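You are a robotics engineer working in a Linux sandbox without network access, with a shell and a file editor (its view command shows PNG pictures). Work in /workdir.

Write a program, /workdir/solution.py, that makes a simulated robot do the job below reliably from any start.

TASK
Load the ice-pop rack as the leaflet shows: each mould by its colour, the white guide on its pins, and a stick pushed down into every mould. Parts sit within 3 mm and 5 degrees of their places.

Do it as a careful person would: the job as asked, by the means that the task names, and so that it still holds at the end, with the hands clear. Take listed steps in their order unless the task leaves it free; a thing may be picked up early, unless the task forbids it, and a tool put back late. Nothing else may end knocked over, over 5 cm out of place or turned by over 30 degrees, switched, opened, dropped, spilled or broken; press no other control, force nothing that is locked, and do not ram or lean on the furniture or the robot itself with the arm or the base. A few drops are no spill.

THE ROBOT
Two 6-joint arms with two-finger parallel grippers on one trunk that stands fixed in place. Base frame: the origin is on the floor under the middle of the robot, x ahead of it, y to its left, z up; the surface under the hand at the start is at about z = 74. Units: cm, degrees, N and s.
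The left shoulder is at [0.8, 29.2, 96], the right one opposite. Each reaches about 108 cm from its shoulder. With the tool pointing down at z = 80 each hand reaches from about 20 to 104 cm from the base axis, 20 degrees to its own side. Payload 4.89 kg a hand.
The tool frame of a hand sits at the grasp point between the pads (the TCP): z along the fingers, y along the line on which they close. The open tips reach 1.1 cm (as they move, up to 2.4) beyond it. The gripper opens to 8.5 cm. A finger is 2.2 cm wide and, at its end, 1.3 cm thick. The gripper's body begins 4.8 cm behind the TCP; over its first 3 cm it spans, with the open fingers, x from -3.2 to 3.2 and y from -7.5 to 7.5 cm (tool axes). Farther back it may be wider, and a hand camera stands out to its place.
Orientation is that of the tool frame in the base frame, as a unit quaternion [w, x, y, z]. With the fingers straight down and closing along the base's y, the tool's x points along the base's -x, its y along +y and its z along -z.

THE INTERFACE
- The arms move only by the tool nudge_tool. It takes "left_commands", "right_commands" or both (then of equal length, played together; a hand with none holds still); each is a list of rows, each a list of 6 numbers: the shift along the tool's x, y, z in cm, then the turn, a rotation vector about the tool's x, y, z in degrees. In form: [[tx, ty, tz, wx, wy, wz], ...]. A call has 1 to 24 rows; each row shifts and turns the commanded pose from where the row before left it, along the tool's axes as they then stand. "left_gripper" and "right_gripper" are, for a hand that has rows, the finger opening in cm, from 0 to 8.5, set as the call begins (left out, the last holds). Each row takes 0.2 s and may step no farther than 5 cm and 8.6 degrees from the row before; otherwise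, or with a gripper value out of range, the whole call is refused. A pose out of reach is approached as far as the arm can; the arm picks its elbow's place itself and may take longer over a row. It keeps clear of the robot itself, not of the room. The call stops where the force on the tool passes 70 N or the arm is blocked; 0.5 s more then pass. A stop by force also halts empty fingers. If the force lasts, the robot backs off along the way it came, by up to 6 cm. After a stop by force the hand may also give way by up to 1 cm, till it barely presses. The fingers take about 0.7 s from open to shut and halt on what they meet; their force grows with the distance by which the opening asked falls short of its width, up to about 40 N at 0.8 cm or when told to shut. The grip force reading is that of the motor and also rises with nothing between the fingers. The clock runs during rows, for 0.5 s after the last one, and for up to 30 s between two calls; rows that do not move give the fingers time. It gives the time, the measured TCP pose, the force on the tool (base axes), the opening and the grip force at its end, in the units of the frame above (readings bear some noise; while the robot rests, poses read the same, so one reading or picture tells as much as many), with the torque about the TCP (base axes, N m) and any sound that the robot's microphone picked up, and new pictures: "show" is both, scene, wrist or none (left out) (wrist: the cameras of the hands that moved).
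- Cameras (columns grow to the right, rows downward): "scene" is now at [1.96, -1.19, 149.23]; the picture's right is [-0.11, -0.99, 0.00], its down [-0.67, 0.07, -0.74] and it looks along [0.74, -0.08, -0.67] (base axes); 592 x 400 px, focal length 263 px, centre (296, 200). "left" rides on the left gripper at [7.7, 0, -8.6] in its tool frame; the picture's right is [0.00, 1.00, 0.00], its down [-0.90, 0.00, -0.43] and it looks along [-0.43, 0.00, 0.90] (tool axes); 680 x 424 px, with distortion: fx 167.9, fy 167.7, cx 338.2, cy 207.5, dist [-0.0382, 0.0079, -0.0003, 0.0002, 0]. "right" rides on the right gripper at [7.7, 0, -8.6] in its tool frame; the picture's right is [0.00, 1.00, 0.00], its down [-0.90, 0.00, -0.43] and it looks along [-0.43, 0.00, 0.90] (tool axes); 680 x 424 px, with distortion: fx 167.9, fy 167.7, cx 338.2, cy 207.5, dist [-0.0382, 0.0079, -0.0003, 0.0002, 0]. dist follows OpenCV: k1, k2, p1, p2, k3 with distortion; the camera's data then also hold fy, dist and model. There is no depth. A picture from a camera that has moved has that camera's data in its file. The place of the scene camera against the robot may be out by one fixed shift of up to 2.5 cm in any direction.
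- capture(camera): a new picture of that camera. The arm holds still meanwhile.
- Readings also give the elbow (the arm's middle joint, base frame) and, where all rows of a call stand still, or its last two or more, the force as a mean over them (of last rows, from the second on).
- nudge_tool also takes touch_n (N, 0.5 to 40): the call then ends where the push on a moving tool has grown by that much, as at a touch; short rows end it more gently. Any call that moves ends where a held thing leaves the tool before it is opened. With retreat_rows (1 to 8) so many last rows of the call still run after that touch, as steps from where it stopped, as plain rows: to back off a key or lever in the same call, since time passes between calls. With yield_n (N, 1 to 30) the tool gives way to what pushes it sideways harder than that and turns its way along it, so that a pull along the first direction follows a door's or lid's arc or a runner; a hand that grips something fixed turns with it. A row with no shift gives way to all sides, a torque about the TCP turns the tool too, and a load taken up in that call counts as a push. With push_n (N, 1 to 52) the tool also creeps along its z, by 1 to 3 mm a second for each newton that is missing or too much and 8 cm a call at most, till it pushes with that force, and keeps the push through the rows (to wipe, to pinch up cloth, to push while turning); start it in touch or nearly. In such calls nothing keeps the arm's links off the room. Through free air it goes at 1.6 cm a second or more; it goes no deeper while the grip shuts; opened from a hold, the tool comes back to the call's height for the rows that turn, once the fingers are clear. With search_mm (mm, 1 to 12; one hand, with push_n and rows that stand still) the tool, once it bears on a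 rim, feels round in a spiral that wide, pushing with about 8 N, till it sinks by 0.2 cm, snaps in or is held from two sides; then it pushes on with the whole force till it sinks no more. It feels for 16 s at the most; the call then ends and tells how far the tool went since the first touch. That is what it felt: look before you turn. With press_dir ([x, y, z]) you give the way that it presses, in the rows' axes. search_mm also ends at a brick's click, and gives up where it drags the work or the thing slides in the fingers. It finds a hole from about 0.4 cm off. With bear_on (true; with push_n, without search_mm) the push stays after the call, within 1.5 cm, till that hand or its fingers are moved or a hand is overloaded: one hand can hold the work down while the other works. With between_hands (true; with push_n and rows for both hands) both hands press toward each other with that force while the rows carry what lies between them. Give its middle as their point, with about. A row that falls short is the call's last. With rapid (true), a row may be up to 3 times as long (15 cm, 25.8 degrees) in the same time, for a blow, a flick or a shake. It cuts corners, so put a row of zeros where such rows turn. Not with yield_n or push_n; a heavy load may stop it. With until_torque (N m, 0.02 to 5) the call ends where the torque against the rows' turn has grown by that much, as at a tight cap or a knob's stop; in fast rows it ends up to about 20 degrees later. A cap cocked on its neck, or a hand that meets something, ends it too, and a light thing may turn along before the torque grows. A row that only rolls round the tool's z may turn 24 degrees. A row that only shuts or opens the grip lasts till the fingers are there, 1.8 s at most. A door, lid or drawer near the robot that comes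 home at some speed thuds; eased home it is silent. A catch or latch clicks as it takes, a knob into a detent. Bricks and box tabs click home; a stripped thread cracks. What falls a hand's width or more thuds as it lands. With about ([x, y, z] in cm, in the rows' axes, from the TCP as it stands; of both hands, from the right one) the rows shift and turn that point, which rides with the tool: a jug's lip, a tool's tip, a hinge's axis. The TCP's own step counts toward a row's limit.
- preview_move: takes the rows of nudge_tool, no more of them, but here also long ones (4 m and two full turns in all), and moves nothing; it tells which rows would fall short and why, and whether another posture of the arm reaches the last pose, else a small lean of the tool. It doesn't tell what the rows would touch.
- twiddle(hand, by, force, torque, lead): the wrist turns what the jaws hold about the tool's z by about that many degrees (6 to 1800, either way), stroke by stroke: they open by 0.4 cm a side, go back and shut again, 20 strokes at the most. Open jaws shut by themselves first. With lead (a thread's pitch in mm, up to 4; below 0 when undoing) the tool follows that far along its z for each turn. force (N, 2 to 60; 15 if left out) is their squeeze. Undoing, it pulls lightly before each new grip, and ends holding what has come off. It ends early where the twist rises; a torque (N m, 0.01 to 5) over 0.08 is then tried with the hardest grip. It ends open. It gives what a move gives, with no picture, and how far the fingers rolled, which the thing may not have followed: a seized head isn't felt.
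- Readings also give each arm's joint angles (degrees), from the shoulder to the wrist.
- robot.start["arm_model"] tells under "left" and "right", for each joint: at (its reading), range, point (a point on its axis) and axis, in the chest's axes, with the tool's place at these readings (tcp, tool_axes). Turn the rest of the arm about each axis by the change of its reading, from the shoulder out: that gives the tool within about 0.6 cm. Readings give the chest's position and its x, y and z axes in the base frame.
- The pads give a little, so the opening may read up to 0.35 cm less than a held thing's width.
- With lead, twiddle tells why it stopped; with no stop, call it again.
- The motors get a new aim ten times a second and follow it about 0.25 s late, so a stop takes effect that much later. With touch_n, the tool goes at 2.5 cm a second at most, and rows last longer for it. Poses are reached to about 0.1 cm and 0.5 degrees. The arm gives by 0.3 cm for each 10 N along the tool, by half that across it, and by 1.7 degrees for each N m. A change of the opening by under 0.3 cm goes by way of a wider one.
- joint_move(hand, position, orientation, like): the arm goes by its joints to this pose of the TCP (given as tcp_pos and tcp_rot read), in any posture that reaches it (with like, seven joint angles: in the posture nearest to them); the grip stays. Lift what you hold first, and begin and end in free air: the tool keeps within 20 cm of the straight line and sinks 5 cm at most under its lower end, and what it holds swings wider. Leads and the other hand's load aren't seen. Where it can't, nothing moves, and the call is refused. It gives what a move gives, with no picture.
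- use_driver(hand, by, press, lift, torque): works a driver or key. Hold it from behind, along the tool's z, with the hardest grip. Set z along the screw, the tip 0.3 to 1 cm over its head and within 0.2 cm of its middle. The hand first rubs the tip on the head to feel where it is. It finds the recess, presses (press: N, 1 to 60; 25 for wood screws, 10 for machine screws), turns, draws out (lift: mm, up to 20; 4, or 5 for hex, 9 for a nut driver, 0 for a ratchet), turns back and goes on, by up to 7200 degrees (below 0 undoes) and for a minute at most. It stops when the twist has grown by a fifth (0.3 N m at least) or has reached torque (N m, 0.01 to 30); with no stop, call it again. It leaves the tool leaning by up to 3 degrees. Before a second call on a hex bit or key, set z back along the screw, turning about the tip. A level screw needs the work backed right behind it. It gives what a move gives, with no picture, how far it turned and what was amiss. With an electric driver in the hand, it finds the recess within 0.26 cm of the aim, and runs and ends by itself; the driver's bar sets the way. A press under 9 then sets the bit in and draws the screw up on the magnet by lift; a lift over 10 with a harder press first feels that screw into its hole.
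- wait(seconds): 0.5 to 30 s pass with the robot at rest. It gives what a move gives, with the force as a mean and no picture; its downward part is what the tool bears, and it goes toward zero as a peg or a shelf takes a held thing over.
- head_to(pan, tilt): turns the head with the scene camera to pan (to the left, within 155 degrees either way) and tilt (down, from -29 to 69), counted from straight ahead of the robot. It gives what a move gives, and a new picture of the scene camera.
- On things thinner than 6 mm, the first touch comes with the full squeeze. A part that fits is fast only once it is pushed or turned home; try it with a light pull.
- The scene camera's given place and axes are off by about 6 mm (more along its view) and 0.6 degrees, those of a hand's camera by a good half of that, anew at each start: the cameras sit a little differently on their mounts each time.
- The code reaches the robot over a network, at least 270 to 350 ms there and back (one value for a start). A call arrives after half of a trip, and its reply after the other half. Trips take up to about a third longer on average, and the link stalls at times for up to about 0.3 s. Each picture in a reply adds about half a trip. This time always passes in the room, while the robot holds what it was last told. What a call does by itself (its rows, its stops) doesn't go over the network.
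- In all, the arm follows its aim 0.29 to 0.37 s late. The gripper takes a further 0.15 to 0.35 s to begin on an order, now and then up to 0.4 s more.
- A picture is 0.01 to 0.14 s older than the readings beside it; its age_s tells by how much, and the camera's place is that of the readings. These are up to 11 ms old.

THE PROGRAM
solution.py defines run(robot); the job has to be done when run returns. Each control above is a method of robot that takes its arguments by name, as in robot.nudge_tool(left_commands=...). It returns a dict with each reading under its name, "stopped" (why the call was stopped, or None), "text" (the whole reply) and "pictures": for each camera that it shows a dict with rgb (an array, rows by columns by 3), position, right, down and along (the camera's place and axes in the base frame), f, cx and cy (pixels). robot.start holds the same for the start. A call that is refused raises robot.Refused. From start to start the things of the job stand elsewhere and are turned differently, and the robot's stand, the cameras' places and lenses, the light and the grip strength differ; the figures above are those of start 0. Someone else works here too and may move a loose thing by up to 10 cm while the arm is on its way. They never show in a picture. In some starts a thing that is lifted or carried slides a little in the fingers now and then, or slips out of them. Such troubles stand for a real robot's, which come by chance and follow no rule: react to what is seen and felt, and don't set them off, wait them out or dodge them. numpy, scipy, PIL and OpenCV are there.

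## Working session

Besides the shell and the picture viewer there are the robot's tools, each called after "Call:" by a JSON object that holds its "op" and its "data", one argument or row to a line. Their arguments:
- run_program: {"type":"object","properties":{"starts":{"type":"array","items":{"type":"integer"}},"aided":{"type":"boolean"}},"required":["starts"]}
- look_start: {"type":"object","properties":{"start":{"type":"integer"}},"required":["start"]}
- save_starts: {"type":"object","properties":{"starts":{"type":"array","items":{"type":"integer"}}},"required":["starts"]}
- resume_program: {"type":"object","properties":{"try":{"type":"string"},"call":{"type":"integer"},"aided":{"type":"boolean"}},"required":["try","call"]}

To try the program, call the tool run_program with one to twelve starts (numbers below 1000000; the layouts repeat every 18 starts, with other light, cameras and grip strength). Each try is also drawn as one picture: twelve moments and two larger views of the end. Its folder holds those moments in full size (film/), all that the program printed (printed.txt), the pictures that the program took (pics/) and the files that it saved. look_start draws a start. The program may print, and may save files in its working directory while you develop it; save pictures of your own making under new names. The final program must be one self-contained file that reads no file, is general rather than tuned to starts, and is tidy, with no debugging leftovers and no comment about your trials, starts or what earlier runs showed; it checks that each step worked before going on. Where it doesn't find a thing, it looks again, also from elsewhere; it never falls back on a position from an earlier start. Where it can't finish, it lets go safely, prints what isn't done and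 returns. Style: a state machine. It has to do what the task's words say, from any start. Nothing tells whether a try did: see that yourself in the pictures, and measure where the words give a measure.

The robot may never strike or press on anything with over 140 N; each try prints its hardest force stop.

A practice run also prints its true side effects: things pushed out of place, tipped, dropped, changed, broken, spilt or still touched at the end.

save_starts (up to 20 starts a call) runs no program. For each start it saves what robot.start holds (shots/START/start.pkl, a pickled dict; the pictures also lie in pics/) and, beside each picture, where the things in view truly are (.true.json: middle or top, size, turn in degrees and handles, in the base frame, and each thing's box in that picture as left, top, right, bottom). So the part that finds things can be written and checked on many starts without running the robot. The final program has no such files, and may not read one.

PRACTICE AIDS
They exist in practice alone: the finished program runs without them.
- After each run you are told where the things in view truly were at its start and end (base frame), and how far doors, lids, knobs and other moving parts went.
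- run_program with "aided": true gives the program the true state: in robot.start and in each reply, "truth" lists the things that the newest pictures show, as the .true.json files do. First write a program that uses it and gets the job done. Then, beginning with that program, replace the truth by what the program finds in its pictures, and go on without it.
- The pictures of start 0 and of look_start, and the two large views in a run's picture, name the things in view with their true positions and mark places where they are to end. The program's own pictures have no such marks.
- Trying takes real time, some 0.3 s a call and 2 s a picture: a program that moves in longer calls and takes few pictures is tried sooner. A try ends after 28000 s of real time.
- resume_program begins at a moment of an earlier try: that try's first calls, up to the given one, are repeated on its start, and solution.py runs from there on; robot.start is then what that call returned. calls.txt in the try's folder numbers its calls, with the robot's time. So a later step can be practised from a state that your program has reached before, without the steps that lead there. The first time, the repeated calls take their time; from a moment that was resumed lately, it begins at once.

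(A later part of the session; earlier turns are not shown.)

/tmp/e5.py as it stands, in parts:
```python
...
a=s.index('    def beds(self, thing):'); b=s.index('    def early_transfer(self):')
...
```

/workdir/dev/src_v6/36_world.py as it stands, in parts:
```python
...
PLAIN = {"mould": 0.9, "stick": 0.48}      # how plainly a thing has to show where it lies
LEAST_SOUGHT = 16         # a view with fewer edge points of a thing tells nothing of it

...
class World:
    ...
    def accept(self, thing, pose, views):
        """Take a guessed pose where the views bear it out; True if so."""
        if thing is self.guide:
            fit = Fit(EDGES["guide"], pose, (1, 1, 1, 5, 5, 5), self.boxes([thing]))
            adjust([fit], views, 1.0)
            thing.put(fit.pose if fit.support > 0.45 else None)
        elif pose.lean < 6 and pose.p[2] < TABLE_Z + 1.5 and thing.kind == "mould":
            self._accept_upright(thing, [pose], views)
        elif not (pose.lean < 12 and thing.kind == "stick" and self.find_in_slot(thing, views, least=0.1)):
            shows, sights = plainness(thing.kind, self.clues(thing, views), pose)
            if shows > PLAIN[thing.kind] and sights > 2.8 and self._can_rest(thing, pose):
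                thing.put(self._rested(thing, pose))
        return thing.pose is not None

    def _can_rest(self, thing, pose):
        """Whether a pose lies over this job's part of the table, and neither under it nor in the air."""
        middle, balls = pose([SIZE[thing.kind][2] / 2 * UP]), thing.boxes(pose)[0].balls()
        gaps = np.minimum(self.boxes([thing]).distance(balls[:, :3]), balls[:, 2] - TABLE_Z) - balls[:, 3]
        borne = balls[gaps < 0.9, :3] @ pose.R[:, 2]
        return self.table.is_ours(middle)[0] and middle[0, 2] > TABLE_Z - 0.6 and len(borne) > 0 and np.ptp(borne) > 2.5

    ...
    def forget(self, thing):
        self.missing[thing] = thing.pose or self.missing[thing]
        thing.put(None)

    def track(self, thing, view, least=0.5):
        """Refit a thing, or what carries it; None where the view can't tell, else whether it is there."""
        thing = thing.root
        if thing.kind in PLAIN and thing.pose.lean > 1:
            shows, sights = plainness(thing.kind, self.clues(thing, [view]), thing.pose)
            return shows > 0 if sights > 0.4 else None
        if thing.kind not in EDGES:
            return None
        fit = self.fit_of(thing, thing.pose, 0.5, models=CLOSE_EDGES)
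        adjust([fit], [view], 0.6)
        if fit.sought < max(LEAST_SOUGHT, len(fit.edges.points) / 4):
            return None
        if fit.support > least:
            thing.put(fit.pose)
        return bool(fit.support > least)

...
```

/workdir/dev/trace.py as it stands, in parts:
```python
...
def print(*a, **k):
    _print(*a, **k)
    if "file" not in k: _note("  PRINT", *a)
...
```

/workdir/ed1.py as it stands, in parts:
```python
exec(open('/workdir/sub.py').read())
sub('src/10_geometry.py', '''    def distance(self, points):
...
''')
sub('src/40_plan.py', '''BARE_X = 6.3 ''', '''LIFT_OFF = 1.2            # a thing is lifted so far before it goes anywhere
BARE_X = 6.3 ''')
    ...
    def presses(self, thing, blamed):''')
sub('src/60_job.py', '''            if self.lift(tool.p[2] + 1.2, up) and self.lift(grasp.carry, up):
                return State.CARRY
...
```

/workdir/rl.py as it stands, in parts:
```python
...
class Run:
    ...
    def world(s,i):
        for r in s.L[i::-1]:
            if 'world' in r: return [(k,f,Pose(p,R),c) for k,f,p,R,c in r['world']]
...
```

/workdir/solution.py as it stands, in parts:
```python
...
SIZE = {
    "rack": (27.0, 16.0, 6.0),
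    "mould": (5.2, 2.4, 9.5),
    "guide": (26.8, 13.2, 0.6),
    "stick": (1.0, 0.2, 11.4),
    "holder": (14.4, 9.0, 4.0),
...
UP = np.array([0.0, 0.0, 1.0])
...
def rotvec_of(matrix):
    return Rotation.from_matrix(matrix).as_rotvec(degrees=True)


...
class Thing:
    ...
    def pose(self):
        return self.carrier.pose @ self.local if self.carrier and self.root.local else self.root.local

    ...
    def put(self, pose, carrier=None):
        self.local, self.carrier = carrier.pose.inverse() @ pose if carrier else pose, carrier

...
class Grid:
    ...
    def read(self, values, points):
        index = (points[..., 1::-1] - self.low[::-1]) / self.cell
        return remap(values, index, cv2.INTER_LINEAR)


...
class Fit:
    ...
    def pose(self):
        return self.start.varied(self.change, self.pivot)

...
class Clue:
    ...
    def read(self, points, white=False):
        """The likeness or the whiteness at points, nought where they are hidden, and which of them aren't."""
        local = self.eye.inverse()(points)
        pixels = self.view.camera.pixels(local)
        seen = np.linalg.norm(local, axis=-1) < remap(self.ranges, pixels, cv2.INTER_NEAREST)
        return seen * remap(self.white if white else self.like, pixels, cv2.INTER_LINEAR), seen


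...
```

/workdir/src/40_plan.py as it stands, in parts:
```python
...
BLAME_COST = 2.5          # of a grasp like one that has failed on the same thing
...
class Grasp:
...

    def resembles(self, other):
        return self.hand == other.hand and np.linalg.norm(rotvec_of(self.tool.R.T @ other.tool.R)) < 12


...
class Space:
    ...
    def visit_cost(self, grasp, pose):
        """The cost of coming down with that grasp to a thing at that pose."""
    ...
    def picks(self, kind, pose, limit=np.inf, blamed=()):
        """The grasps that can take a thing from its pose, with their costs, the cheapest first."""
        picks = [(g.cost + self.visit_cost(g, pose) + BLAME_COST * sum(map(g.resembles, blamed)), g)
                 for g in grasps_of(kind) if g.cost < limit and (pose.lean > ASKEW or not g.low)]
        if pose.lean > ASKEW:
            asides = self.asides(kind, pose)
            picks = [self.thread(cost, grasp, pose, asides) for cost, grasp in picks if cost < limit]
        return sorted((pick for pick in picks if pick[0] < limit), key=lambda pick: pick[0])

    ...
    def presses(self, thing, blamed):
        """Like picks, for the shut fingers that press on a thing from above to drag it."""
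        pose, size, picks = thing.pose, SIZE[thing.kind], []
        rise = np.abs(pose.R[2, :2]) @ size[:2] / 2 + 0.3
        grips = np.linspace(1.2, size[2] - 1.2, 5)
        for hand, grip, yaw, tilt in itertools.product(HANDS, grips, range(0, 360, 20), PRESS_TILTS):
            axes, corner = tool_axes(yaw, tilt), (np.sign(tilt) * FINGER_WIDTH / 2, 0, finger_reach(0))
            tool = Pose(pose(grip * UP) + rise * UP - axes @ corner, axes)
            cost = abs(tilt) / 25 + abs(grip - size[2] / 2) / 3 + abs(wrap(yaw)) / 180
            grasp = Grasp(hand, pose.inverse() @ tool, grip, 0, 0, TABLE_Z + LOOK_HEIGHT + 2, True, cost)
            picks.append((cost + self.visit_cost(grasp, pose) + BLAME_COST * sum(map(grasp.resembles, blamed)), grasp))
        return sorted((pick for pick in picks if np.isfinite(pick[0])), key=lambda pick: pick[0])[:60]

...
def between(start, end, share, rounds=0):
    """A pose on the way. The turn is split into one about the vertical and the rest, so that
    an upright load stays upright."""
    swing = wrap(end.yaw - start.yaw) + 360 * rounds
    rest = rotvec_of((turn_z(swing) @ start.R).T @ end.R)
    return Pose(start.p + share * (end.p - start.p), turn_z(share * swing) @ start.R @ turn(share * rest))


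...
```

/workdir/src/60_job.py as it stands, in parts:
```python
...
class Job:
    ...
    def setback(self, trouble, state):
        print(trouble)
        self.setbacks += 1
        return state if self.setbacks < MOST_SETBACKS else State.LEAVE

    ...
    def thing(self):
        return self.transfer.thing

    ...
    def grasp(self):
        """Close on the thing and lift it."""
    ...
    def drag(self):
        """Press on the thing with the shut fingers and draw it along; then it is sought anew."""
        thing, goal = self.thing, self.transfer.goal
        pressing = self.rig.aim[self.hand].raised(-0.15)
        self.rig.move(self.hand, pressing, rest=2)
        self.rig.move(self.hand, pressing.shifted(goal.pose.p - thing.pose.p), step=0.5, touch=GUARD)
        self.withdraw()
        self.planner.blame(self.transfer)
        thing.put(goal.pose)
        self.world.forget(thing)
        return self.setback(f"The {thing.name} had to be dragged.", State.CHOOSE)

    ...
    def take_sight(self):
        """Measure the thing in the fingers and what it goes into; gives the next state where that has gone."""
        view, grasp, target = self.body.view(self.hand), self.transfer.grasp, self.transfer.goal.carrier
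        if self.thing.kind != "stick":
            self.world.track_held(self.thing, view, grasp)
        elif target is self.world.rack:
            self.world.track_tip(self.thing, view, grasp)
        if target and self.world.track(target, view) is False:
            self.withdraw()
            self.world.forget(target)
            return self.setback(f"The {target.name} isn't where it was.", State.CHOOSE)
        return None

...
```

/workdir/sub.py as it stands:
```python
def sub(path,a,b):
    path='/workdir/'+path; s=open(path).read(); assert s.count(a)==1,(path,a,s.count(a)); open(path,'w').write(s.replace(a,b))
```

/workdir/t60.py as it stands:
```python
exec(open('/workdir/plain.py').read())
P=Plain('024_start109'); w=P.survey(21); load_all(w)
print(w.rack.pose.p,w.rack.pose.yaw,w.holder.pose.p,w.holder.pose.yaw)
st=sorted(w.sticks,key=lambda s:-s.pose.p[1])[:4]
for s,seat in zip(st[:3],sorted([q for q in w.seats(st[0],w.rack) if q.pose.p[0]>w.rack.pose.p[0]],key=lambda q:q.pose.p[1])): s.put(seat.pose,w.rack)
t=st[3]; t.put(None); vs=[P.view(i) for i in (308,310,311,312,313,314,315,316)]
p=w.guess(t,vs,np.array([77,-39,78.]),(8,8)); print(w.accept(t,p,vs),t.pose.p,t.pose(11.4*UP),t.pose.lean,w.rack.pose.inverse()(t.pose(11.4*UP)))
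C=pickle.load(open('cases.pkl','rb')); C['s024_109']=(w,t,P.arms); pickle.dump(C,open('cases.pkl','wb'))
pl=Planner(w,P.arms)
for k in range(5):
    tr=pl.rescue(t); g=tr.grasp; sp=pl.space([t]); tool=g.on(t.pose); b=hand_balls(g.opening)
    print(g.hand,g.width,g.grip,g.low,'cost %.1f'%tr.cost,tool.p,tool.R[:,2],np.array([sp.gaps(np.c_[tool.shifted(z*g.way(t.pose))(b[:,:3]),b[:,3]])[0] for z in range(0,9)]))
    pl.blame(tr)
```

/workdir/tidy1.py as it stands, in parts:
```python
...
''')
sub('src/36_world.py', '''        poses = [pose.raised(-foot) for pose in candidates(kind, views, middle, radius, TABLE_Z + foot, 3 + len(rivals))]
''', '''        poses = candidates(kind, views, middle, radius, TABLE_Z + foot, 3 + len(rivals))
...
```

```bash
cd /workdir; export OMP_NUM_THREADS=1; cp -r src dev/src_v7; python3 - <<'PY'
exec(open('/workdir/sub.py').read())
# A
sub('src/36_world.py','''    def track(self, thing, view, least=0.5):
        """Refit a thing, or what carries it; None where the view can't tell, else whether it is there."""''',
'''    def track(self, thing, view, least=0.5, refit=True):
        """Refit a thing, or what carries it; None where the view can't tell, else whether it is there."""''')
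sub('src/36_world.py','''        if fit.support > least:
            thing.put(fit.pose)
        return bool(fit.support > least)''','''        if fit.support > least and refit:
            thing.put(fit.pose)
        return bool(fit.support > least)''')
sub('src/60_job.py','''        """Measure the thing in the fingers and what it goes into; gives the next state where that has gone."""''',
'''        """Measure the thing in the fingers and what it goes into; gives the next state where that has gone.

        With a low grasp the camera looks at a slant, which tells only that the target is still there.
        """''')
sub('src/60_job.py','self.world.track(target, view) is False','self.world.track(target, view, refit=not grasp.low) is False')
# B
sub('src/40_plan.py','''    def resembles(self, other):
        return self.hand == other.hand and np.linalg.norm(rotvec_of(self.tool.R.T @ other.tool.R)) < 12
''','''    def resemblance(self, other):
        """In how many respects two grasps are alike: the way they come, and the spot where they pinch what lies."""
        same_way = self.hand == other.hand and np.linalg.norm(rotvec_of(self.tool.R.T @ other.tool.R)) < 12
        same_spot = self.low and other.low and self.width > 0 and (self.grip, self.width) == (other.grip, other.width)
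        return int(same_way) + int(same_spot)
''')
sub('src/40_plan.py','sum(map(g.resembles, blamed))','sum(map(g.resemblance, blamed))')
sub('src/40_plan.py','''            picks.append((cost + self.visit_cost(grasp, pose) + BLAME_COST * sum(map(grasp.resembles, blamed)), grasp))''',
'''            cost += self.visit_cost(grasp, pose) + BLAME_COST * sum(map(grasp.resemblance, blamed))
            picks.append((cost, grasp))''')
# C
sub('src/36_world.py','''LEAST_SOUGHT = 16 ''','''PLAIN_AFAR = 0.72         # the least of that far from where it was lost, since wood grain can look like a stick
LEAST_SOUGHT = 16 ''')
sub('src/36_world.py','''            if shows > PLAIN[thing.kind] and sights > 2.8 and self._can_rest(thing, pose):''',
'''            afar = math.dist(pose(SIZE[thing.kind][2] / 2 * UP)[:2], self.missing.get(thing, pose).p[:2]) > 20
            if shows > max(PLAIN[thing.kind], afar * PLAIN_AFAR) and sights > 2.8 and self._can_rest(thing, pose):''')
# D
sub('src/60_job.py','''        thing.put(goal.pose)
        self.world.forget(thing)
        return self.setback(f"The {thing.name} had to be dragged."''','''        thing.put(between(thing.pose, goal.pose, 0.5))
        self.world.forget(thing)
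        return self.setback(f"The {thing.name} had to be dragged."''')
PY
grep -n "resembles" src/* dev/*.py; ./build.sh; awk 'length>120' solution.py; python3 -c "import solution"; time python3 t60.py
```

```text
dev/solution_before_tidy.py:1243:    def resembles(self, other):
dev/solution_before_tidy.py:1350:        picks = [(g.cost + self.visit_cost(g, pose) + BLAME_COST * sum(map(g.resembles, blamed)), g)
dev/solution_before_tidy.py:1363:            picks.append((cost + self.visit_cost(grasp, pose) + BLAME_COST * sum(map(grasp.resembles, blamed)), grasp))
2227 solution.py
[ 75.78 -21.62  74.  ] 96.36381257174969 [ 77.42 -51.5   74.  ] 87.40628409700163
True [ 77.69 -42.61  74.07] [ 75.48 -34.4   81.67] 48.19908816214453 [-12.67   1.71   7.67]
right 1.0 8.9 True cost 6.5 [ 76.38 -37.72  82.48] [-0.03  0.11 -0.99] [0.72 1.03 1.26 1.14 0.94 1.04 1.71 2.39 3.09]
right 1.0 7.3 True cost 10.4 [ 76.63 -38.68  81.53] [-0.01  0.03 -1.  ] [1.54 1.51 1.69 2.23 2.25 2.12 2.15 2.52 3.18]
right 1.0 8.9 True cost 11.5 [ 76.38 -37.72  82.48] [-0.03  0.11 -0.99] [0.72 1.03 1.26 1.14 0.94 1.04 1.71 2.39 3.09]
right 0 5.700000000000001 True cost 13.1 [ 76.66 -38.07  80.85] [ 0.04  0.25 -0.97] [0.97 0.97 1.27 1.56 1.54 1.13 1.07 1.47 2.28]
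right 0 5.700000000000001 True cost 13.1 [ 76.51 -38.07  80.85] [-0.04  0.25 -0.97] [1.17 1.17 1.43 1.77 1.64 1.33 1.27 1.63 2.35]
real	2m25.899s
user	2m22.501s
sys	0m3.113s
```

```bash
cd /workdir; cp solution.py dev/solution_028.py
```

```text
(no output)
```

Call:
{"op": "run_program", "data": {
  "starts": [124,125,126,127,128,129,130,131,132,133,134,135]
}}

```text
start 124: the program ran to its end; ended at 1431 s after 442 calls; force stops 0; side effects: none; picture: runs/028_start124/film.png
truly, at the start (base frame, cm): ice-pop rack middle [76.5, -12.2, 79.9], turned -88.0 degrees; mamey mould middle [84.9, 12.4, 79.2], turned -90.0 degrees; mamey mould middle [76.9, 17.6, 79.2], turned -90.0 degrees; lime mould middle [84.9, 7.2, 79.2], turned -90.0 degrees; lime mould middle [80.1, 31.4, 78.7], turned -139.0 degrees; hibiscus mould middle [84.9, 17.6, 79.2], turned -90.0 degrees; hibiscus mould middle [68.3, 8.2, 78.7], turned -161.0 degrees; pineapple mould middle [94.8, 20.5, 78.7], turned -12.0 degrees; pineapple mould middle [69.0, 15.0, 78.7], turned 89.0 degrees; slotted stick guide middle [95.0, -12.0, 75.7], turned -90.0 degrees; ice-pop stick middle [79.7, -29.4, 80.4], turned -89.0 degrees; ice-pop stick middle [84.7, -29.6, 80.4], turned -89.0 degrees; ice-pop stick middle [79.8, -33.0, 80.4], turned -89.0 degrees; ice-pop stick middle [84.8, -33.2, 80.4], turned -89.0 degrees; ice-pop stick middle [79.9, -36.6, 80.4], turned -89.0 degrees; ice-pop stick middle [84.9, -36.8, 80.4], turned -89.0 degrees
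truly, at the end (base frame, cm): ice-pop rack middle [76.5, -12.2, 79.9], turned -88.0 degrees; mamey mould middle [72.7, -4.0, 79.4], turned -88.0 degrees; lime mould middle [72.9, -9.5, 79.4], turned -88.0 degrees; hibiscus mould middle [73.1, -15.0, 79.4], turned -88.0 degrees; pineapple mould middle [73.3, -20.6, 79.4], turned 92.0 degrees; slotted stick guide middle [76.5, -12.1, 85.9], turned -88.0 degrees; ice-pop stick middle [79.5, -3.8, 83.7], turned -87.0 degrees; ice-pop stick middle [79.8, -9.3, 83.7], turned -87.0 degrees; ice-pop stick middle [79.9, -14.7, 83.7], turned -88.0 degrees; ice-pop stick middle [80.1, -20.3, 83.7], turned -88.0 degrees; ice-pop stick middle [73.3, -20.5, 83.7], turned -87.0 degrees; ice-pop stick middle [73.1, -15.0, 83.7], turned -88.0 degrees; ice-pop stick middle [72.9, -4.0, 83.7], turned -88.0 degrees; ice-pop stick middle [72.9, -9.5, 83.7], turned -88.0 degrees
The mamey mould left the fingers.
The pineapple mould left the fingers.
The pineapple mould had to be dragged.
The pineapple mould doesn't stand where it was let go.
The pineapple mould stopped 5.2 cm above its place.
The rack is loaded.

start 125: the program ran to its end; ended at 1000 s after 327 calls; force stops 0; side effects: none; picture: runs/028_start125/film.png
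truly, at the start (base frame, cm): ice-pop rack middle [77.3, -12.6, 79.9], turned -95.0 degrees; mamey mould middle [86.9, 12.4, 79.2], turned -89.0 degrees; mamey mould middle [78.7, 17.4, 79.2], turned -89.0 degrees; lime mould middle [87.0, 7.2, 79.2], turned -89.0 degrees; lime mould middle [70.1, 24.4, 78.7], turned -54.0 degrees; hibiscus mould middle [86.7, 17.6, 79.2], turned -89.0 degrees; hibiscus mould middle [68.7, 6.2, 78.7], turned 139.0 degrees; pineapple mould middle [94.6, 32.0, 78.7], turned 130.0 degrees; pineapple mould middle [78.9, 12.2, 79.2], turned -89.0 degrees; slotted stick guide middle [95.0, -13.7, 75.7], turned -92.0 degrees; ice-pop stick middle [77.8, -31.0, 80.4], turned -85.0 degrees; ice-pop stick middle [82.8, -30.8, 80.4], turned -85.0 degrees; ice-pop stick middle [78.1, -34.6, 80.4], turned -85.0 degrees; ice-pop stick middle [83.1, -34.4, 80.4], turned -85.0 degrees; ice-pop stick middle [78.5, -38.2, 80.4], turned -85.0 degrees; ice-pop stick middle [83.5, -38.0, 80.4], turned -85.0 degrees
truly, at the end (base frame, cm): ice-pop rack middle [77.3, -12.6, 79.9], turned -95.0 degrees; mamey mould middle [74.6, -4.1, 79.4], turned -95.0 degrees; lime mould middle [74.2, -9.5, 79.4], turned -95.0 degrees; hibiscus mould middle [73.7, -15.1, 79.4], turned -96.0 degrees; pineapple mould middle [73.1, -20.5, 79.4], turned 85.0 degrees; slotted stick guide middle [77.3, -12.6, 85.9], turned 85.0 degrees; ice-pop stick middle [81.3, -4.7, 83.7], turned -94.0 degrees; ice-pop stick middle [80.9, -10.1, 83.7], turned -95.0 degrees; ice-pop stick middle [80.5, -15.6, 83.7], turned -95.0 degrees; ice-pop stick middle [80.0, -21.1, 83.7], turned -95.0 degrees; ice-pop stick middle [73.7, -15.0, 83.7], turned -95.0 degrees; ice-pop stick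 middle [73.2, -20.5, 83.7], turned -95.0 degrees; ice-pop stick middle [74.7, -4.0, 83.7], turned 85.0 degrees; ice-pop stick middle [74.2, -9.6, 83.7], turned -95.0 degrees
The rack is loaded.

start 126: the program ran to its end; ended at 1272 s after 415 calls; force stops 0; side effects: none; picture: runs/028_start126/film.png
truly, at the start (base frame, cm): ice-pop rack middle [76.8, -21.4, 79.9], turned -88.0 degrees; mamey mould middle [94.5, 9.3, 78.7], turned 17.0 degrees; mamey mould middle [73.7, 8.4, 79.2], turned -90.0 degrees; lime mould middle [99.6, -2.2, 78.7], turned 75.0 degrees; lime mould middle [70.3, 24.2, 78.7], turned -65.0 degrees; hibiscus mould middle [81.7, 8.3, 79.2], turned -90.0 degrees; hibiscus mould middle [73.6, -2.0, 79.2], turned -90.0 degrees; pineapple mould middle [88.1, 15.0, 78.7], turned -105.0 degrees; pineapple mould middle [73.6, 3.2, 79.2], turned -90.0 degrees; slotted stick guide middle [94.6, -20.1, 75.7], turned -90.0 degrees; ice-pop stick middle [75.4, -42.1, 80.4], turned -87.0 degrees; ice-pop stick middle [80.4, -42.0, 80.4], turned -87.0 degrees; ice-pop stick middle [75.6, -45.6, 80.4], turned -87.0 degrees; ice-pop stick middle [80.6, -45.6, 80.4], turned -87.0 degrees; ice-pop stick middle [75.8, -49.2, 80.4], turned -87.0 degrees; ice-pop stick middle [80.8, -49.2, 80.4], turned -87.0 degrees
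truly, at the end (base frame, cm): ice-pop rack middle [76.9, -21.4, 79.9], turned -88.0 degrees; mamey mould middle [73.1, -13.2, 79.4], turned 92.0 degrees; mamey mould middle [79.9, -12.9, 79.4], turned -88.0 degrees; lime mould middle [73.4, -18.8, 79.4], turned 92.0 degrees; lime mould middle [80.1, -18.5, 79.4], turned -88.0 degrees; hibiscus mould middle [73.5, -24.2, 79.4], turned -88.0 degrees; hibiscus mould middle [80.3, -24.0, 79.4], turned -88.0 degrees; pineapple mould middle [73.8, -29.8, 79.4], turned -88.0 degrees; pineapple mould middle [80.7, -29.5, 79.4], turned -88.0 degrees; slotted stick guide middle [76.9, -21.4, 85.9], turned -88.0 degrees; ice-pop stick middle [80.1, -18.5, 83.7], turned -88.0 degrees
The mamey mould left the fingers.
The lime mould isn't where it was.
The lime mould doesn't stand where it was let go.
The stick may not be home.
The rack is loaded.

start 127: the program ran to its end; ended at 1010 s after 327 calls; force stops 0; side effects: none; picture: runs/028_start127/film.png
truly, at the start (base frame, cm): ice-pop rack middle [75.8, -21.6, 79.9], turned -84.0 degrees; mamey mould middle [84.2, 2.9, 79.2], turned -90.0 degrees; mamey mould middle [69.2, 6.7, 78.7], turned -4.0 degrees; lime mould middle [84.2, -2.3, 79.2], turned -90.0 degrees; lime mould middle [74.5, 19.7, 78.7], turned -36.0 degrees; hibiscus mould middle [84.2, 8.1, 79.2], turned -90.0 degrees; hibiscus mould middle [76.2, -2.3, 79.2], turned -90.0 degrees; pineapple mould middle [84.2, 13.3, 79.2], turned -90.0 degrees; pineapple mould middle [68.3, 0.8, 78.7], turned -90.0 degrees; slotted stick guide middle [97.8, -26.0, 75.7], turned -78.0 degrees; ice-pop stick middle [75.2, -45.8, 80.4], turned -93.0 degrees; ice-pop stick middle [80.1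, -46.2, 80.4], turned -93.0 degrees; ice-pop stick middle [75.0, -49.4, 80.4], turned -93.0 degrees; ice-pop stick middle [80.0, -49.8, 80.4], turned -93.0 degrees; ice-pop stick middle [74.8, -53.0, 80.4], turned -93.0 degrees; ice-pop stick middle [79.8, -53.4, 80.4], turned -93.0 degrees
truly, at the end (base frame, cm): ice-pop rack middle [75.8, -21.6, 79.9], turned -84.0 degrees; mamey mould middle [78.2, -13.1, 79.4], turned -83.0 degrees; mamey mould middle [71.5, -13.8, 79.4], turned -83.0 degrees; lime mould middle [78.8, -18.5, 79.4], turned -84.0 degrees; lime mould middle [72.2, -19.3, 79.4], turned -84.0 degrees; hibiscus mould middle [72.7, -24.7, 79.4], turned -83.0 degrees; hibiscus mould middle [79.4, -24.0, 79.4], turned -83.0 degrees; pineapple mould middle [73.4, -30.1, 79.4], turned -83.0 degrees; pineapple mould middle [80.2, -29.4, 79.4], turned -83.0 degrees; slotted stick guide middle [75.8, -21.6, 85.9], turned -84.0 degrees; ice-pop stick middle [79.4, -23.9, 83.7], turned -83.0 degrees; ice-pop stick middle [80.2, -29.4, 83.7], turned -83.0 degrees; ice-pop stick middle [78.8, -18.5, 83.7], turned -83.0 degrees; ice-pop stick middle [78.2, -13.0, 83.7], turned -83.0 degrees; ice-pop stick middle [73.3, -30.1, 83.7], turned -84.0 degrees; ice-pop stick middle [72.8, -24.7, 83.7], turned 96.0 degrees
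The rack is loaded.

start 128: the program ran to its end; ended at 1089 s after 356 calls; force stops 0; side effects: none; picture: runs/028_start128/film.png
truly, at the start (base frame, cm): ice-pop rack middle [76.4, -18.7, 79.9], turned -91.0 degrees; mamey mould middle [83.5, 6.9, 79.2], turned -95.0 degrees; mamey mould middle [65.9, 13.2, 78.7], turned -29.0 degrees; lime mould middle [83.1, 1.8, 79.2], turned -95.0 degrees; lime mould middle [82.8, 26.2, 78.7], turned 107.0 degrees; hibiscus mould middle [83.9, 12.1, 79.2], turned -95.0 degrees; hibiscus mould middle [75.1, 2.4, 79.2], turned -95.0 degrees; pineapple mould middle [84.3, 17.3, 79.2], turned -95.0 degrees; pineapple mould middle [75.5, 7.6, 79.2], turned -95.0 degrees; slotted stick guide middle [96.7, -25.1, 75.7], turned -93.0 degrees; ice-pop stick middle [78.2, -36.4, 80.4], turned -85.0 degrees; ice-pop stick middle [83.2, -36.2, 80.4], turned -85.0 degrees; ice-pop stick middle [78.5, -40.0, 80.4], turned -85.0 degrees; ice-pop stick middle [83.5, -39.8, 80.4], turned -85.0 degrees; ice-pop stick middle [78.8, -43.6, 80.4], turned -85.0 degrees; ice-pop stick middle [83.8, -43.4, 80.4], turned -85.0 degrees
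truly, at the end (base frame, cm): ice-pop rack middle [76.4, -18.7, 79.9], turned -91.0 degrees; mamey mould middle [73.2, -10.5, 79.5], turned -91.0 degrees; lime mould middle [73.0, -15.9, 79.4], turned 89.0 degrees; hibiscus mould middle [72.8, -21.4, 79.4], turned -91.0 degrees; pineapple mould middle [72.8, -26.9, 79.4], turned -91.0 degrees; slotted stick guide middle [76.4, -18.6, 85.9], turned -91.0 degrees; ice-pop stick middle [79.9, -10.5, 83.7], turned -91.0 degrees; ice-pop stick middle [79.8, -16.0, 83.7], turned -91.0 degrees; ice-pop stick middle [79.6, -21.5, 83.7], turned -91.0 degrees; ice-pop stick middle [79.7, -27.0, 83.7], turned -91.0 degrees; ice-pop stick middle [72.9, -21.3, 83.7], turned -91.0 degrees; ice-pop stick middle [72.7, -26.8, 83.7], turned -91.0 degrees; ice-pop stick middle [73.1, -10.3, 83.7], turned 89.0 degrees; ice-pop stick middle [73.1, -15.9, 83.7], turned -91.0 degrees
The pineapple mould stopped 5.3 cm above its place.
The guide wasn't gripped.
The rack is loaded.

start 129: the program ran to its end; ended at 1143 s after 363 calls; force stops 0; side effects: none; picture: runs/028_start129/film.png
truly, at the start (base frame, cm): ice-pop rack middle [82.9, -12.9, 79.9], turned -98.0 degrees; mamey mould middle [89.2, 12.9, 79.2], turned -90.0 degrees; mamey mould middle [71.7, 16.4, 78.7], turned -41.0 degrees; lime mould middle [89.2, 7.7, 79.2], turned -90.0 degrees; lime mould middle [80.8, 33.0, 78.7], turned 170.0 degrees; hibiscus mould middle [89.2, 18.1, 79.2], turned -90.0 degrees; hibiscus mould middle [72.5, 6.5, 78.7], turned -106.0 degrees; pineapple mould middle [89.2, 23.3, 79.2], turned -90.0 degrees; pineapple mould middle [81.2, 12.9, 79.2], turned -90.0 degrees; slotted stick guide middle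 [102.7, -2.1, 75.7], turned -93.0 degrees; ice-pop stick middle [79.5, -34.4, 80.4], turned -101.0 degrees; ice-pop stick middle [84.4, -35.6, 80.4], turned -101.0 degrees; ice-pop stick middle [78.8, -38.0, 80.4], turned -101.0 degrees; ice-pop stick middle [83.7, -39.1, 80.4], turned -101.0 degrees; ice-pop stick middle [78.2, -41.5, 80.4], turned -101.0 degrees; ice-pop stick middle [83.0, -42.7, 80.4], turned -101.0 degrees
truly, at the end (base frame, cm): ice-pop rack middle [82.9, -12.9, 79.9], turned -98.0 degrees; mamey mould middle [80.8, -4.3, 79.4], turned -98.0 degrees; lime mould middle [79.9, -9.6, 79.4], turned -98.0 degrees; hibiscus mould middle [79.1, -15.1, 79.4], turned -98.0 degrees; pineapple mould middle [78.4, -20.6, 79.4], turned -97.0 degrees; slotted stick guide middle [82.9, -12.9, 85.9], turned -98.0 degrees; ice-pop stick middle [85.8, -16.2, 83.7], turned -98.0 degrees; ice-pop stick middle [85.1, -21.6, 83.7], turned -98.0 degrees; ice-pop stick middle [86.6, -10.7, 83.7], turned -98.0 degrees; ice-pop stick middle [87.4, -5.2, 83.7], turned -98.0 degrees; ice-pop stick middle [79.1, -15.2, 83.7], turned 82.0 degrees; ice-pop stick middle [78.3, -20.6, 83.7], turned 82.0 degrees; ice-pop stick middle [79.9, -9.8, 83.7], turned 82.0 degrees; ice-pop stick middle [80.7, -4.3, 83.7], turned 82.0 degrees
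The rack is loaded.

start 130: the program ran to its end; ended at 1076 s after 331 calls; force stops 0; side effects: none; picture: runs/028_start130/film.png
truly, at the start (base frame, cm): ice-pop rack middle [75.5, -13.2, 79.9], turned -89.0 degrees; mamey mould middle [83.9, 12.1, 79.2], turned -93.0 degrees; mamey mould middle [76.2, 17.7, 79.2], turned -93.0 degrees; lime mould middle [96.1, 9.2, 78.7], turned 28.0 degrees; lime mould middle [74.0, 33.2, 78.7], turned -161.0 degrees; hibiscus mould middle [84.2, 17.3, 79.2], turned -93.0 degrees; hibiscus mould middle [75.7, 7.3, 79.2], turned -93.0 degrees; pineapple mould middle [96.8, 18.2, 78.7], turned -43.0 degrees; pineapple mould middle [75.9, 12.5, 79.2], turned -93.0 degrees; slotted stick guide middle [95.1, -11.8, 75.7], turned 98.0 degrees; ice-pop stick middle [77.2, -37.3, 80.4], turned -60.0 degrees; ice-pop stick middle [81.7, -35.0, 80.4], turned -60.0 degrees; ice-pop stick middle [79.0, -40.4, 80.4], turned -60.0 degrees; ice-pop stick middle [83.5, -38.1, 80.4], turned -60.0 degrees; ice-pop stick middle [80.8, -43.6, 80.4], turned -60.0 degrees; ice-pop stick middle [85.3, -41.3, 80.4], turned -60.0 degrees
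truly, at the end (base frame, cm): ice-pop rack middle [75.5, -13.2, 79.9], turned -89.0 degrees; mamey mould middle [72.0, -5.0, 79.4], turned -89.0 degrees; lime mould middle [72.1, -10.5, 79.4], turned 92.0 degrees; hibiscus mould middle [72.2, -16.1, 79.4], turned -89.0 degrees; pineapple mould middle [72.4, -21.5, 79.4], turned -89.0 degrees; slotted stick guide middle [75.6, -13.2, 85.9], turned 91.0 degrees; ice-pop stick middle [79.0, -10.4, 83.7], turned 92.0 degrees; ice-pop stick middle [79.1, -15.9, 83.7], turned 91.0 degrees; ice-pop stick middle [78.9, -4.9, 83.7], turned 92.0 degrees; ice-pop stick middle [79.1, -21.4, 83.7], turned 92.0 degrees; ice-pop stick middle [72.2, -16.1, 83.7], turned 91.0 degrees; ice-pop stick middle [72.3, -21.6, 83.7], turned -89.0 degrees; ice-pop stick middle [72.0, -5.0, 83.7], turned -89.0 degrees; ice-pop stick middle [72.2, -10.6, 83.7], turned -89.0 degrees
The rack is loaded.

start 131: the program ran to its end; ended at 1106 s after 347 calls; force stops 0; side effects: none; picture: runs/028_start131/film.png
truly, at the start (base frame, cm): ice-pop rack middle [70.8, -12.0, 79.9], turned -94.0 degrees; mamey mould middle [80.0, 11.6, 79.2], turned -96.0 degrees; mamey mould middle [72.6, 17.6, 79.2], turned -96.0 degrees; lime mould middle [79.5, 6.5, 79.2], turned -96.0 degrees; lime mould middle [73.3, 27.8, 78.7], turned 170.0 degrees; hibiscus mould middle [80.5, 16.8, 79.2], turned -96.0 degrees; hibiscus mould middle [71.5, 7.3, 79.2], turned -96.0 degrees; pineapple mould middle [88.8, 22.5, 78.7], turned -96.0 degrees; pineapple mould middle [64.5, 11.2, 78.7], turned -38.0 degrees; slotted stick guide middle [89.1, -12.1, 75.7], turned -89.0 degrees; ice-pop stick middle [77.9, -29.4, 80.4], turned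 -91.0 degrees; ice-pop stick middle [82.9, -29.7, 80.4], turned -91.0 degrees; ice-pop stick middle [77.8, -32.9, 80.4], turned -91.0 degrees; ice-pop stick middle [82.8, -33.3, 80.4], turned -91.0 degrees; ice-pop stick middle [77.8, -36.5, 80.4], turned -91.0 degrees; ice-pop stick middle [82.7, -36.9, 80.4], turned -91.0 degrees
truly, at the end (base frame, cm): ice-pop rack middle [70.8, -12.0, 79.9], turned -94.0 degrees; mamey mould middle [68.0, -3.4, 79.4], turned -93.0 degrees; lime mould middle [67.6, -8.9, 79.4], turned 86.0 degrees; hibiscus mould middle [67.3, -14.4, 79.4], turned -94.0 degrees; pineapple mould middle [67.0, -20.1, 79.4], turned -94.0 degrees; slotted stick guide middle [70.8, -12.0, 85.9], turned -94.0 degrees; ice-pop stick middle [66.9, -20.0, 83.7], turned -94.0 degrees; ice-pop stick middle [74.4, -9.5, 83.7], turned -94.0 degrees; ice-pop stick middle [74.0, -14.9, 83.7], turned -94.0 degrees; ice-pop stick middle [73.7, -20.4, 83.7], turned -93.0 degrees; ice-pop stick middle [74.8, -4.0, 83.7], turned -94.0 degrees; ice-pop stick middle [67.3, -14.5, 83.7], turned -94.0 degrees; ice-pop stick middle [68.0, -3.5, 83.7], turned 87.0 degrees; ice-pop stick middle [67.7, -9.0, 83.7], turned -94.0 degrees; guide cap middle [69.2, 46.0, 75.4], turned -90.0 degrees
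The stick may not be home.
The rack is loaded.

start 132: the program ran to its end; ended at 1059 s after 342 calls; force stops 0; side effects: none; picture: runs/028_start132/film.png
truly, at the start (base frame, cm): ice-pop rack middle [71.1, -17.5, 79.9], turned -83.0 degrees; mamey mould middle [79.2, 7.9, 79.2], turned -90.0 degrees; mamey mould middle [63.6, 16.2, 78.7], turned -169.0 degrees; lime mould middle [79.2, 2.7, 79.2], turned -90.0 degrees; lime mould middle [77.3, 25.7, 78.7], turned 103.0 degrees; hibiscus mould middle [79.2, 13.1, 79.2], turned -90.0 degrees; hibiscus mould middle [71.2, 2.7, 79.2], turned -90.0 degrees; pineapple mould middle [79.2, 18.3, 79.2], turned -90.0 degrees; pineapple mould middle [62.4, 5.9, 78.7], turned -57.0 degrees; slotted stick guide middle [93.1, -14.3, 75.7], turned -88.0 degrees; ice-pop stick middle [77.0, -38.5, 80.4], turned -80.0 degrees; ice-pop stick middle [82.0, -37.8, 80.4], turned -80.0 degrees; ice-pop stick middle [77.7, -42.0, 80.4], turned -80.0 degrees; ice-pop stick middle [82.6, -41.4, 80.4], turned -80.0 degrees; ice-pop stick middle [78.3, -45.6, 80.4], turned -80.0 degrees; ice-pop stick middle [83.3, -44.9, 80.4], turned -80.0 degrees
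truly, at the end (base frame, cm): ice-pop rack middle [71.1, -17.5, 79.9], turned -83.0 degrees; mamey mould middle [66.7, -9.8, 79.4], turned 97.0 degrees; lime mould middle [67.3, -15.2, 79.4], turned 97.0 degrees; hibiscus mould middle [68.0, -20.7, 79.4], turned -84.0 degrees; pineapple mould middle [68.7, -26.1, 79.4], turned -84.0 degrees; slotted stick guide middle [71.0, -17.5, 85.9], turned -83.0 degrees; ice-pop stick middle [73.5, -8.9, 83.7], turned -83.0 degrees; ice-pop stick middle [74.2, -14.4, 83.7], turned -83.0 degrees; ice-pop stick middle [74.8, -19.8, 83.7], turned -83.0 degrees; ice-pop stick middle [75.4, -25.4, 83.7], turned -83.0 degrees; ice-pop stick middle [68.0, -20.6, 83.7], turned 96.0 degrees; ice-pop stick middle [68.7, -26.1, 83.7], turned -84.0 degrees; ice-pop stick middle [66.7, -9.7, 83.7], turned -83.0 degrees; ice-pop stick middle [67.3, -15.1, 83.7], turned -83.0 degrees; cross handle middle [66.7, 55.0, 74.9], turned -90.0 degrees; guide cap middle [69.2, 41.0, 75.4], turned -90.0 degrees
The rack is loaded.

start 133: the program ran to its end; ended at 1041 s after 340 calls; force stops 0; side effects: none; picture: runs/028_start133/film.png
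truly, at the start (base frame, cm): ice-pop rack middle [64.7, -12.5, 79.9], turned -90.0 degrees; mamey mould middle [81.4, 10.2, 78.7], turned 170.0 degrees; mamey mould middle [63.6, 16.0, 79.2], turned -92.0 degrees; lime mould middle [71.3, 5.4, 79.2], turned -92.0 degrees; lime mould middle [64.1, 34.1, 78.7], turned -57.0 degrees; hibiscus mould middle [71.6, 15.8, 79.2], turned -92.0 degrees; hibiscus mould middle [63.3, 5.6, 79.2], turned -92.0 degrees; pineapple mould middle [88.8, 26.5, 78.7], turned 120.0 degrees; pineapple mould middle [63.4, 10.8, 79.2], turned -92.0 degrees; slotted stick guide middle [85.8, -10.3, 75.7], turned -93.0 degrees; ice-pop stick middle [71.8, -29.8, 80.4], turned -96.0 degrees; ice-pop stick middle [76.7, -30.6, 80.4], turned -96.0 degrees; ice-pop stick middle [71.4, -33.4, 80.4], turned -96.0 degrees; ice-pop stick middle [76.3, -34.2, 80.4], turned -96.0 degrees; ice-pop stick middle [71.0, -37.0, 80.4], turned -96.0 degrees; ice-pop stick middle [75.9, -37.7, 80.4], turned -96.0 degrees
truly, at the end (base frame, cm): ice-pop rack middle [64.7, -12.5, 79.9], turned -90.0 degrees; mamey mould middle [61.4, -4.2, 79.4], turned -90.0 degrees; lime mould middle [61.4, -9.6, 79.4], turned -90.0 degrees; hibiscus mould middle [61.3, -15.3, 79.4], turned -90.0 degrees; pineapple mould middle [61.3, -20.8, 79.4], turned 90.0 degrees; slotted stick guide middle [64.7, -12.5, 85.9], turned -90.0 degrees; ice-pop stick middle [61.2, -20.7, 83.7], turned -90.0 degrees; ice-pop stick middle [68.2, -4.2, 83.7], turned -90.0 degrees; ice-pop stick middle [68.1, -9.7, 83.7], turned -90.0 degrees; ice-pop stick middle [68.1, -15.2, 83.7], turned -90.0 degrees; ice-pop stick middle [68.1, -20.8, 83.7], turned -90.0 degrees; ice-pop stick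 middle [61.3, -15.2, 83.7], turned -90.0 degrees; ice-pop stick middle [61.4, -9.7, 83.7], turned -90.0 degrees; ice-pop stick middle [61.4, -4.3, 83.7], turned 90.0 degrees; guide cap middle [64.2, 46.0, 75.4], turned -90.0 degrees; cross handle middle [61.7, 60.0, 74.9], turned -90.0 degrees
The rack is loaded.

start 134: the program ran to its end; ended at 1103 s after 344 calls; force stops 0; side effects: none; picture: runs/028_start134/film.png
truly, at the start (base frame, cm): ice-pop rack middle [71.7, -20.8, 79.9], turned -90.0 degrees; mamey mould middle [79.2, 2.9, 79.2], turned -90.0 degrees; mamey mould middle [71.2, 8.1, 79.2], turned -90.0 degrees; lime mould middle [90.7, -4.5, 78.7], turned -138.0 degrees; lime mould middle [63.3, 15.1, 78.7], turned -7.0 degrees; hibiscus mould middle [79.2, 8.1, 79.2], turned -90.0 degrees; hibiscus mould middle [71.2, -2.3, 79.2], turned -90.0 degrees; pineapple mould middle [79.6, 24.4, 78.7], turned -126.0 degrees; pineapple mould middle [71.2, 2.9, 79.2], turned -90.0 degrees; slotted stick guide middle [90.0, -22.0, 75.7], turned -90.0 degrees; ice-pop stick middle [73.5, -39.8, 80.4], turned -80.0 degrees; ice-pop stick middle [78.5, -39.2, 80.4], turned -80.0 degrees; ice-pop stick middle [74.1, -43.4, 80.4], turned -80.0 degrees; ice-pop stick middle [79.1, -42.7, 80.4], turned -80.0 degrees; ice-pop stick middle [74.8, -46.9, 80.4], turned -80.0 degrees; ice-pop stick middle [79.7, -46.2, 80.4], turned -80.0 degrees
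truly, at the end (base frame, cm): ice-pop rack middle [71.7, -20.8, 79.9], turned -90.0 degrees; mamey mould middle [68.3, -12.5, 79.4], turned -90.0 degrees; lime mould middle [68.3, -18.1, 79.4], turned -90.0 degrees; hibiscus mould middle [68.2, -23.6, 79.4], turned -90.0 degrees; pineapple mould middle [68.4, -29.1, 79.4], turned 90.0 degrees; slotted stick guide middle [71.7, -20.8, 85.9], turned -90.0 degrees; ice-pop stick middle [68.2, -23.5, 83.7], turned -89.0 degrees; ice-pop stick middle [68.3, -29.0, 83.7], turned -89.0 degrees; ice-pop stick middle [75.0, -12.5, 83.7], turned -90.0 degrees; ice-pop stick middle [75.0, -18.0, 83.7], turned -90.0 degrees; ice-pop stick middle [75.0, -23.5, 83.7], turned -90.0 degrees; ice-pop stick middle [75.0, -29.0, 83.7], turned -90.0 degrees; ice-pop stick middle [68.2, -12.5, 83.7], turned 91.0 degrees; ice-pop stick middle [68.2, -18.0, 83.7], turned 90.0 degrees; cross handle middle [66.7, 50.0, 74.9], turned -90.0 degrees; guide cap middle [69.2, 36.0, 75.4], turned -90.0 degrees
The guide isn't where it was.
The rack is loaded.

start 135: the program ran to its end; ended at 1054 s after 349 calls; force stops 0; side effects: none; picture: runs/028_start135/film.png
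truly, at the start (base frame, cm): ice-pop rack middle [65.6, -18.6, 79.9], turned -92.0 degrees; mamey mould middle [91.2, 9.1, 78.7], turned -143.0 degrees; mamey mould middle [66.2, 13.1, 79.2], turned -90.0 degrees; lime mould middle [84.2, 6.9, 78.7], turned -38.0 degrees; lime mould middle [57.9, 20.4, 78.7], turned -14.0 degrees; hibiscus mould middle [74.2, 13.1, 79.2], turned -90.0 degrees; hibiscus mould middle [66.2, 2.7, 79.2], turned -90.0 degrees; pineapple mould middle [63.5, 31.1, 78.7], turned 100.0 degrees; pineapple mould middle [66.2, 7.9, 79.2], turned -90.0 degrees; slotted stick guide middle [83.4, -15.0, 75.7], turned -92.0 degrees; ice-pop stick middle [73.7, -37.6, 80.4], turned -87.0 degrees; ice-pop stick middle [78.7, -37.6, 80.4], turned -87.0 degrees; ice-pop stick middle [73.9, -41.2, 80.4], turned -87.0 degrees; ice-pop stick middle [78.9, -41.2, 80.4], turned -87.0 degrees; ice-pop stick middle [74.1, -44.8, 80.4], turned -87.0 degrees; ice-pop stick middle [79.1, -44.8, 80.4], turned -87.0 degrees
truly, at the end (base frame, cm): ice-pop rack middle [65.6, -18.6, 79.9], turned -92.0 degrees; mamey mould middle [62.4, -10.2, 79.4], turned -92.0 degrees; lime mould middle [62.4, -15.7, 79.4], turned -92.0 degrees; hibiscus mould middle [62.1, -21.2, 79.4], turned -92.0 degrees; pineapple mould middle [62.0, -26.8, 79.4], turned 88.0 degrees; slotted stick guide middle [65.6, -18.6, 85.9], turned -92.0 degrees; ice-pop stick middle [69.3, -10.5, 83.7], turned -92.0 degrees; ice-pop stick middle [69.1, -15.9, 83.7], turned -92.0 degrees; ice-pop stick middle [68.8, -21.4, 83.7], turned -92.0 degrees; ice-pop stick middle [68.7, -26.9, 83.7], turned -92.0 degrees; ice-pop stick middle [62.1, -21.2, 83.7], turned 88.0 degrees; ice-pop stick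 middle [61.9, -26.7, 83.7], turned 88.0 degrees; ice-pop stick middle [62.4, -10.1, 83.7], turned 88.0 degrees; ice-pop stick middle [62.4, -15.7, 83.7], turned -92.0 degrees; cross handle middle [61.7, 55.0, 74.9], turned -90.0 degrees; guide cap middle [64.2, 41.0, 75.4], turned -90.0 degrees
The rack is loaded.
```

```bash
cd /workdir; ls runs/028_start126/film; cat pp.py; python3 -c "
from PIL import Image
print(Image.open('runs/028_start126/film.png').size)"
```

```text
00_0s.png
01_52s.png
02_117s.png
03_150s.png
04_215s.png
05_307s.png
06_432s.png
07_602s.png
08_829s.png
09_969s.png
10_1138s.png
11_1272s.png
import sys,glob,json,cv2,numpy as np
from PIL import Image
run=sys.argv[1]; ids=[int(a) for a in sys.argv[3:]]; z=float(sys.argv[2])
ims=[]
for i in ids:
    f=[f for f in glob.glob(f'runs/{run}/pics/{i:03d}_*.png') if 'scene' not in f][0]
    im=np.array(Image.open(f).convert('RGB'))[40:340,170:510].copy()
    im=cv2.resize(im,None,fx=z,fy=z,interpolation=cv2.INTER_CUBIC)
    cv2.putText(im,f.split('/')[-1][:-4],(4,16),0,.55,(0,255,0),2); ims.append(im)
    j=json.load(open(f[:-4]+'.json')); print(i,np.round(j['position'],1),np.round(j['along'],2),np.round(j['right'],2))
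c=max(1,int(1400//ims[0].shape[1]))
while len(ims)%c: ims.append(ims[0]*0)
Image.fromarray(np.vstack([np.hstack(ims[k:k+c]) for k in range(0,len(ims),c)])).save('/tmp/a.png')
(1280, 1000)
```

View /workdir/runs/028_start126/film.png

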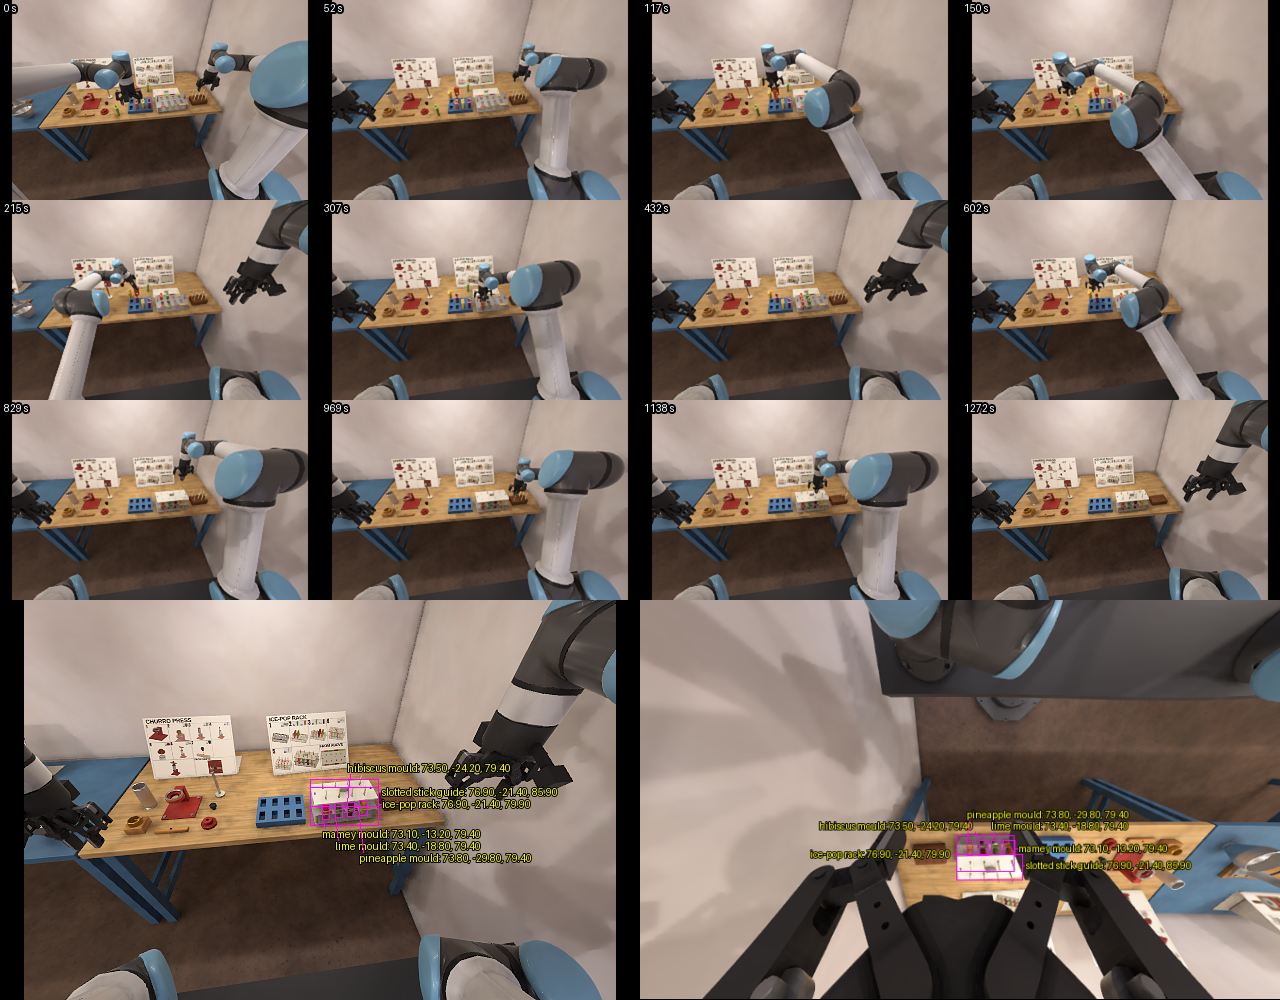

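```bash
cd /workdir; cat > ends.py <<'PY'
import sys,glob,json,cv2,numpy as np
from PIL import Image
run=sys.argv[1]; starts=sys.argv[2:]
ims=[]
for s in starts:
    F=sorted([f for f in glob.glob(f'runs/{run}_start{s}/pics/*.png') if 'scene' not in f],key=lambda f:int(f.split('/')[-1].split('_')[0]))[-4:]
    for f in (F[0],F[2]):
        im=np.array(Image.open(f).convert('RGB'))
        g=im.astype(int); white=((g.min(2)>170)&(g.max(2)-g.min(2)<45))[60:330,150:530]
        im=im[50:310,180:500].copy(); im=cv2.resize(im,None,fx=1.25,fy=1.25,interpolation=cv2.INTER_CUBIC)
        cv2.putText(im,s+' '+f.split('/')[-1][:-4],(4,16),0,.55,(0,255,0),2); ims.append(im)
c=4
while len(ims)%c: ims.append(ims[0]*0)
Image.fromarray(np.vstack([np.hstack(ims[k:k+c]) for k in range(0,len(ims),c)])).save('/tmp/a.png')
PY
python3 ends.py 028 124 125 126 127 128 129; cp /tmp/a.png /tmp/b.png; python3 ends.py 028 130 131 132 133 134 135
```

```text
(no output)
```

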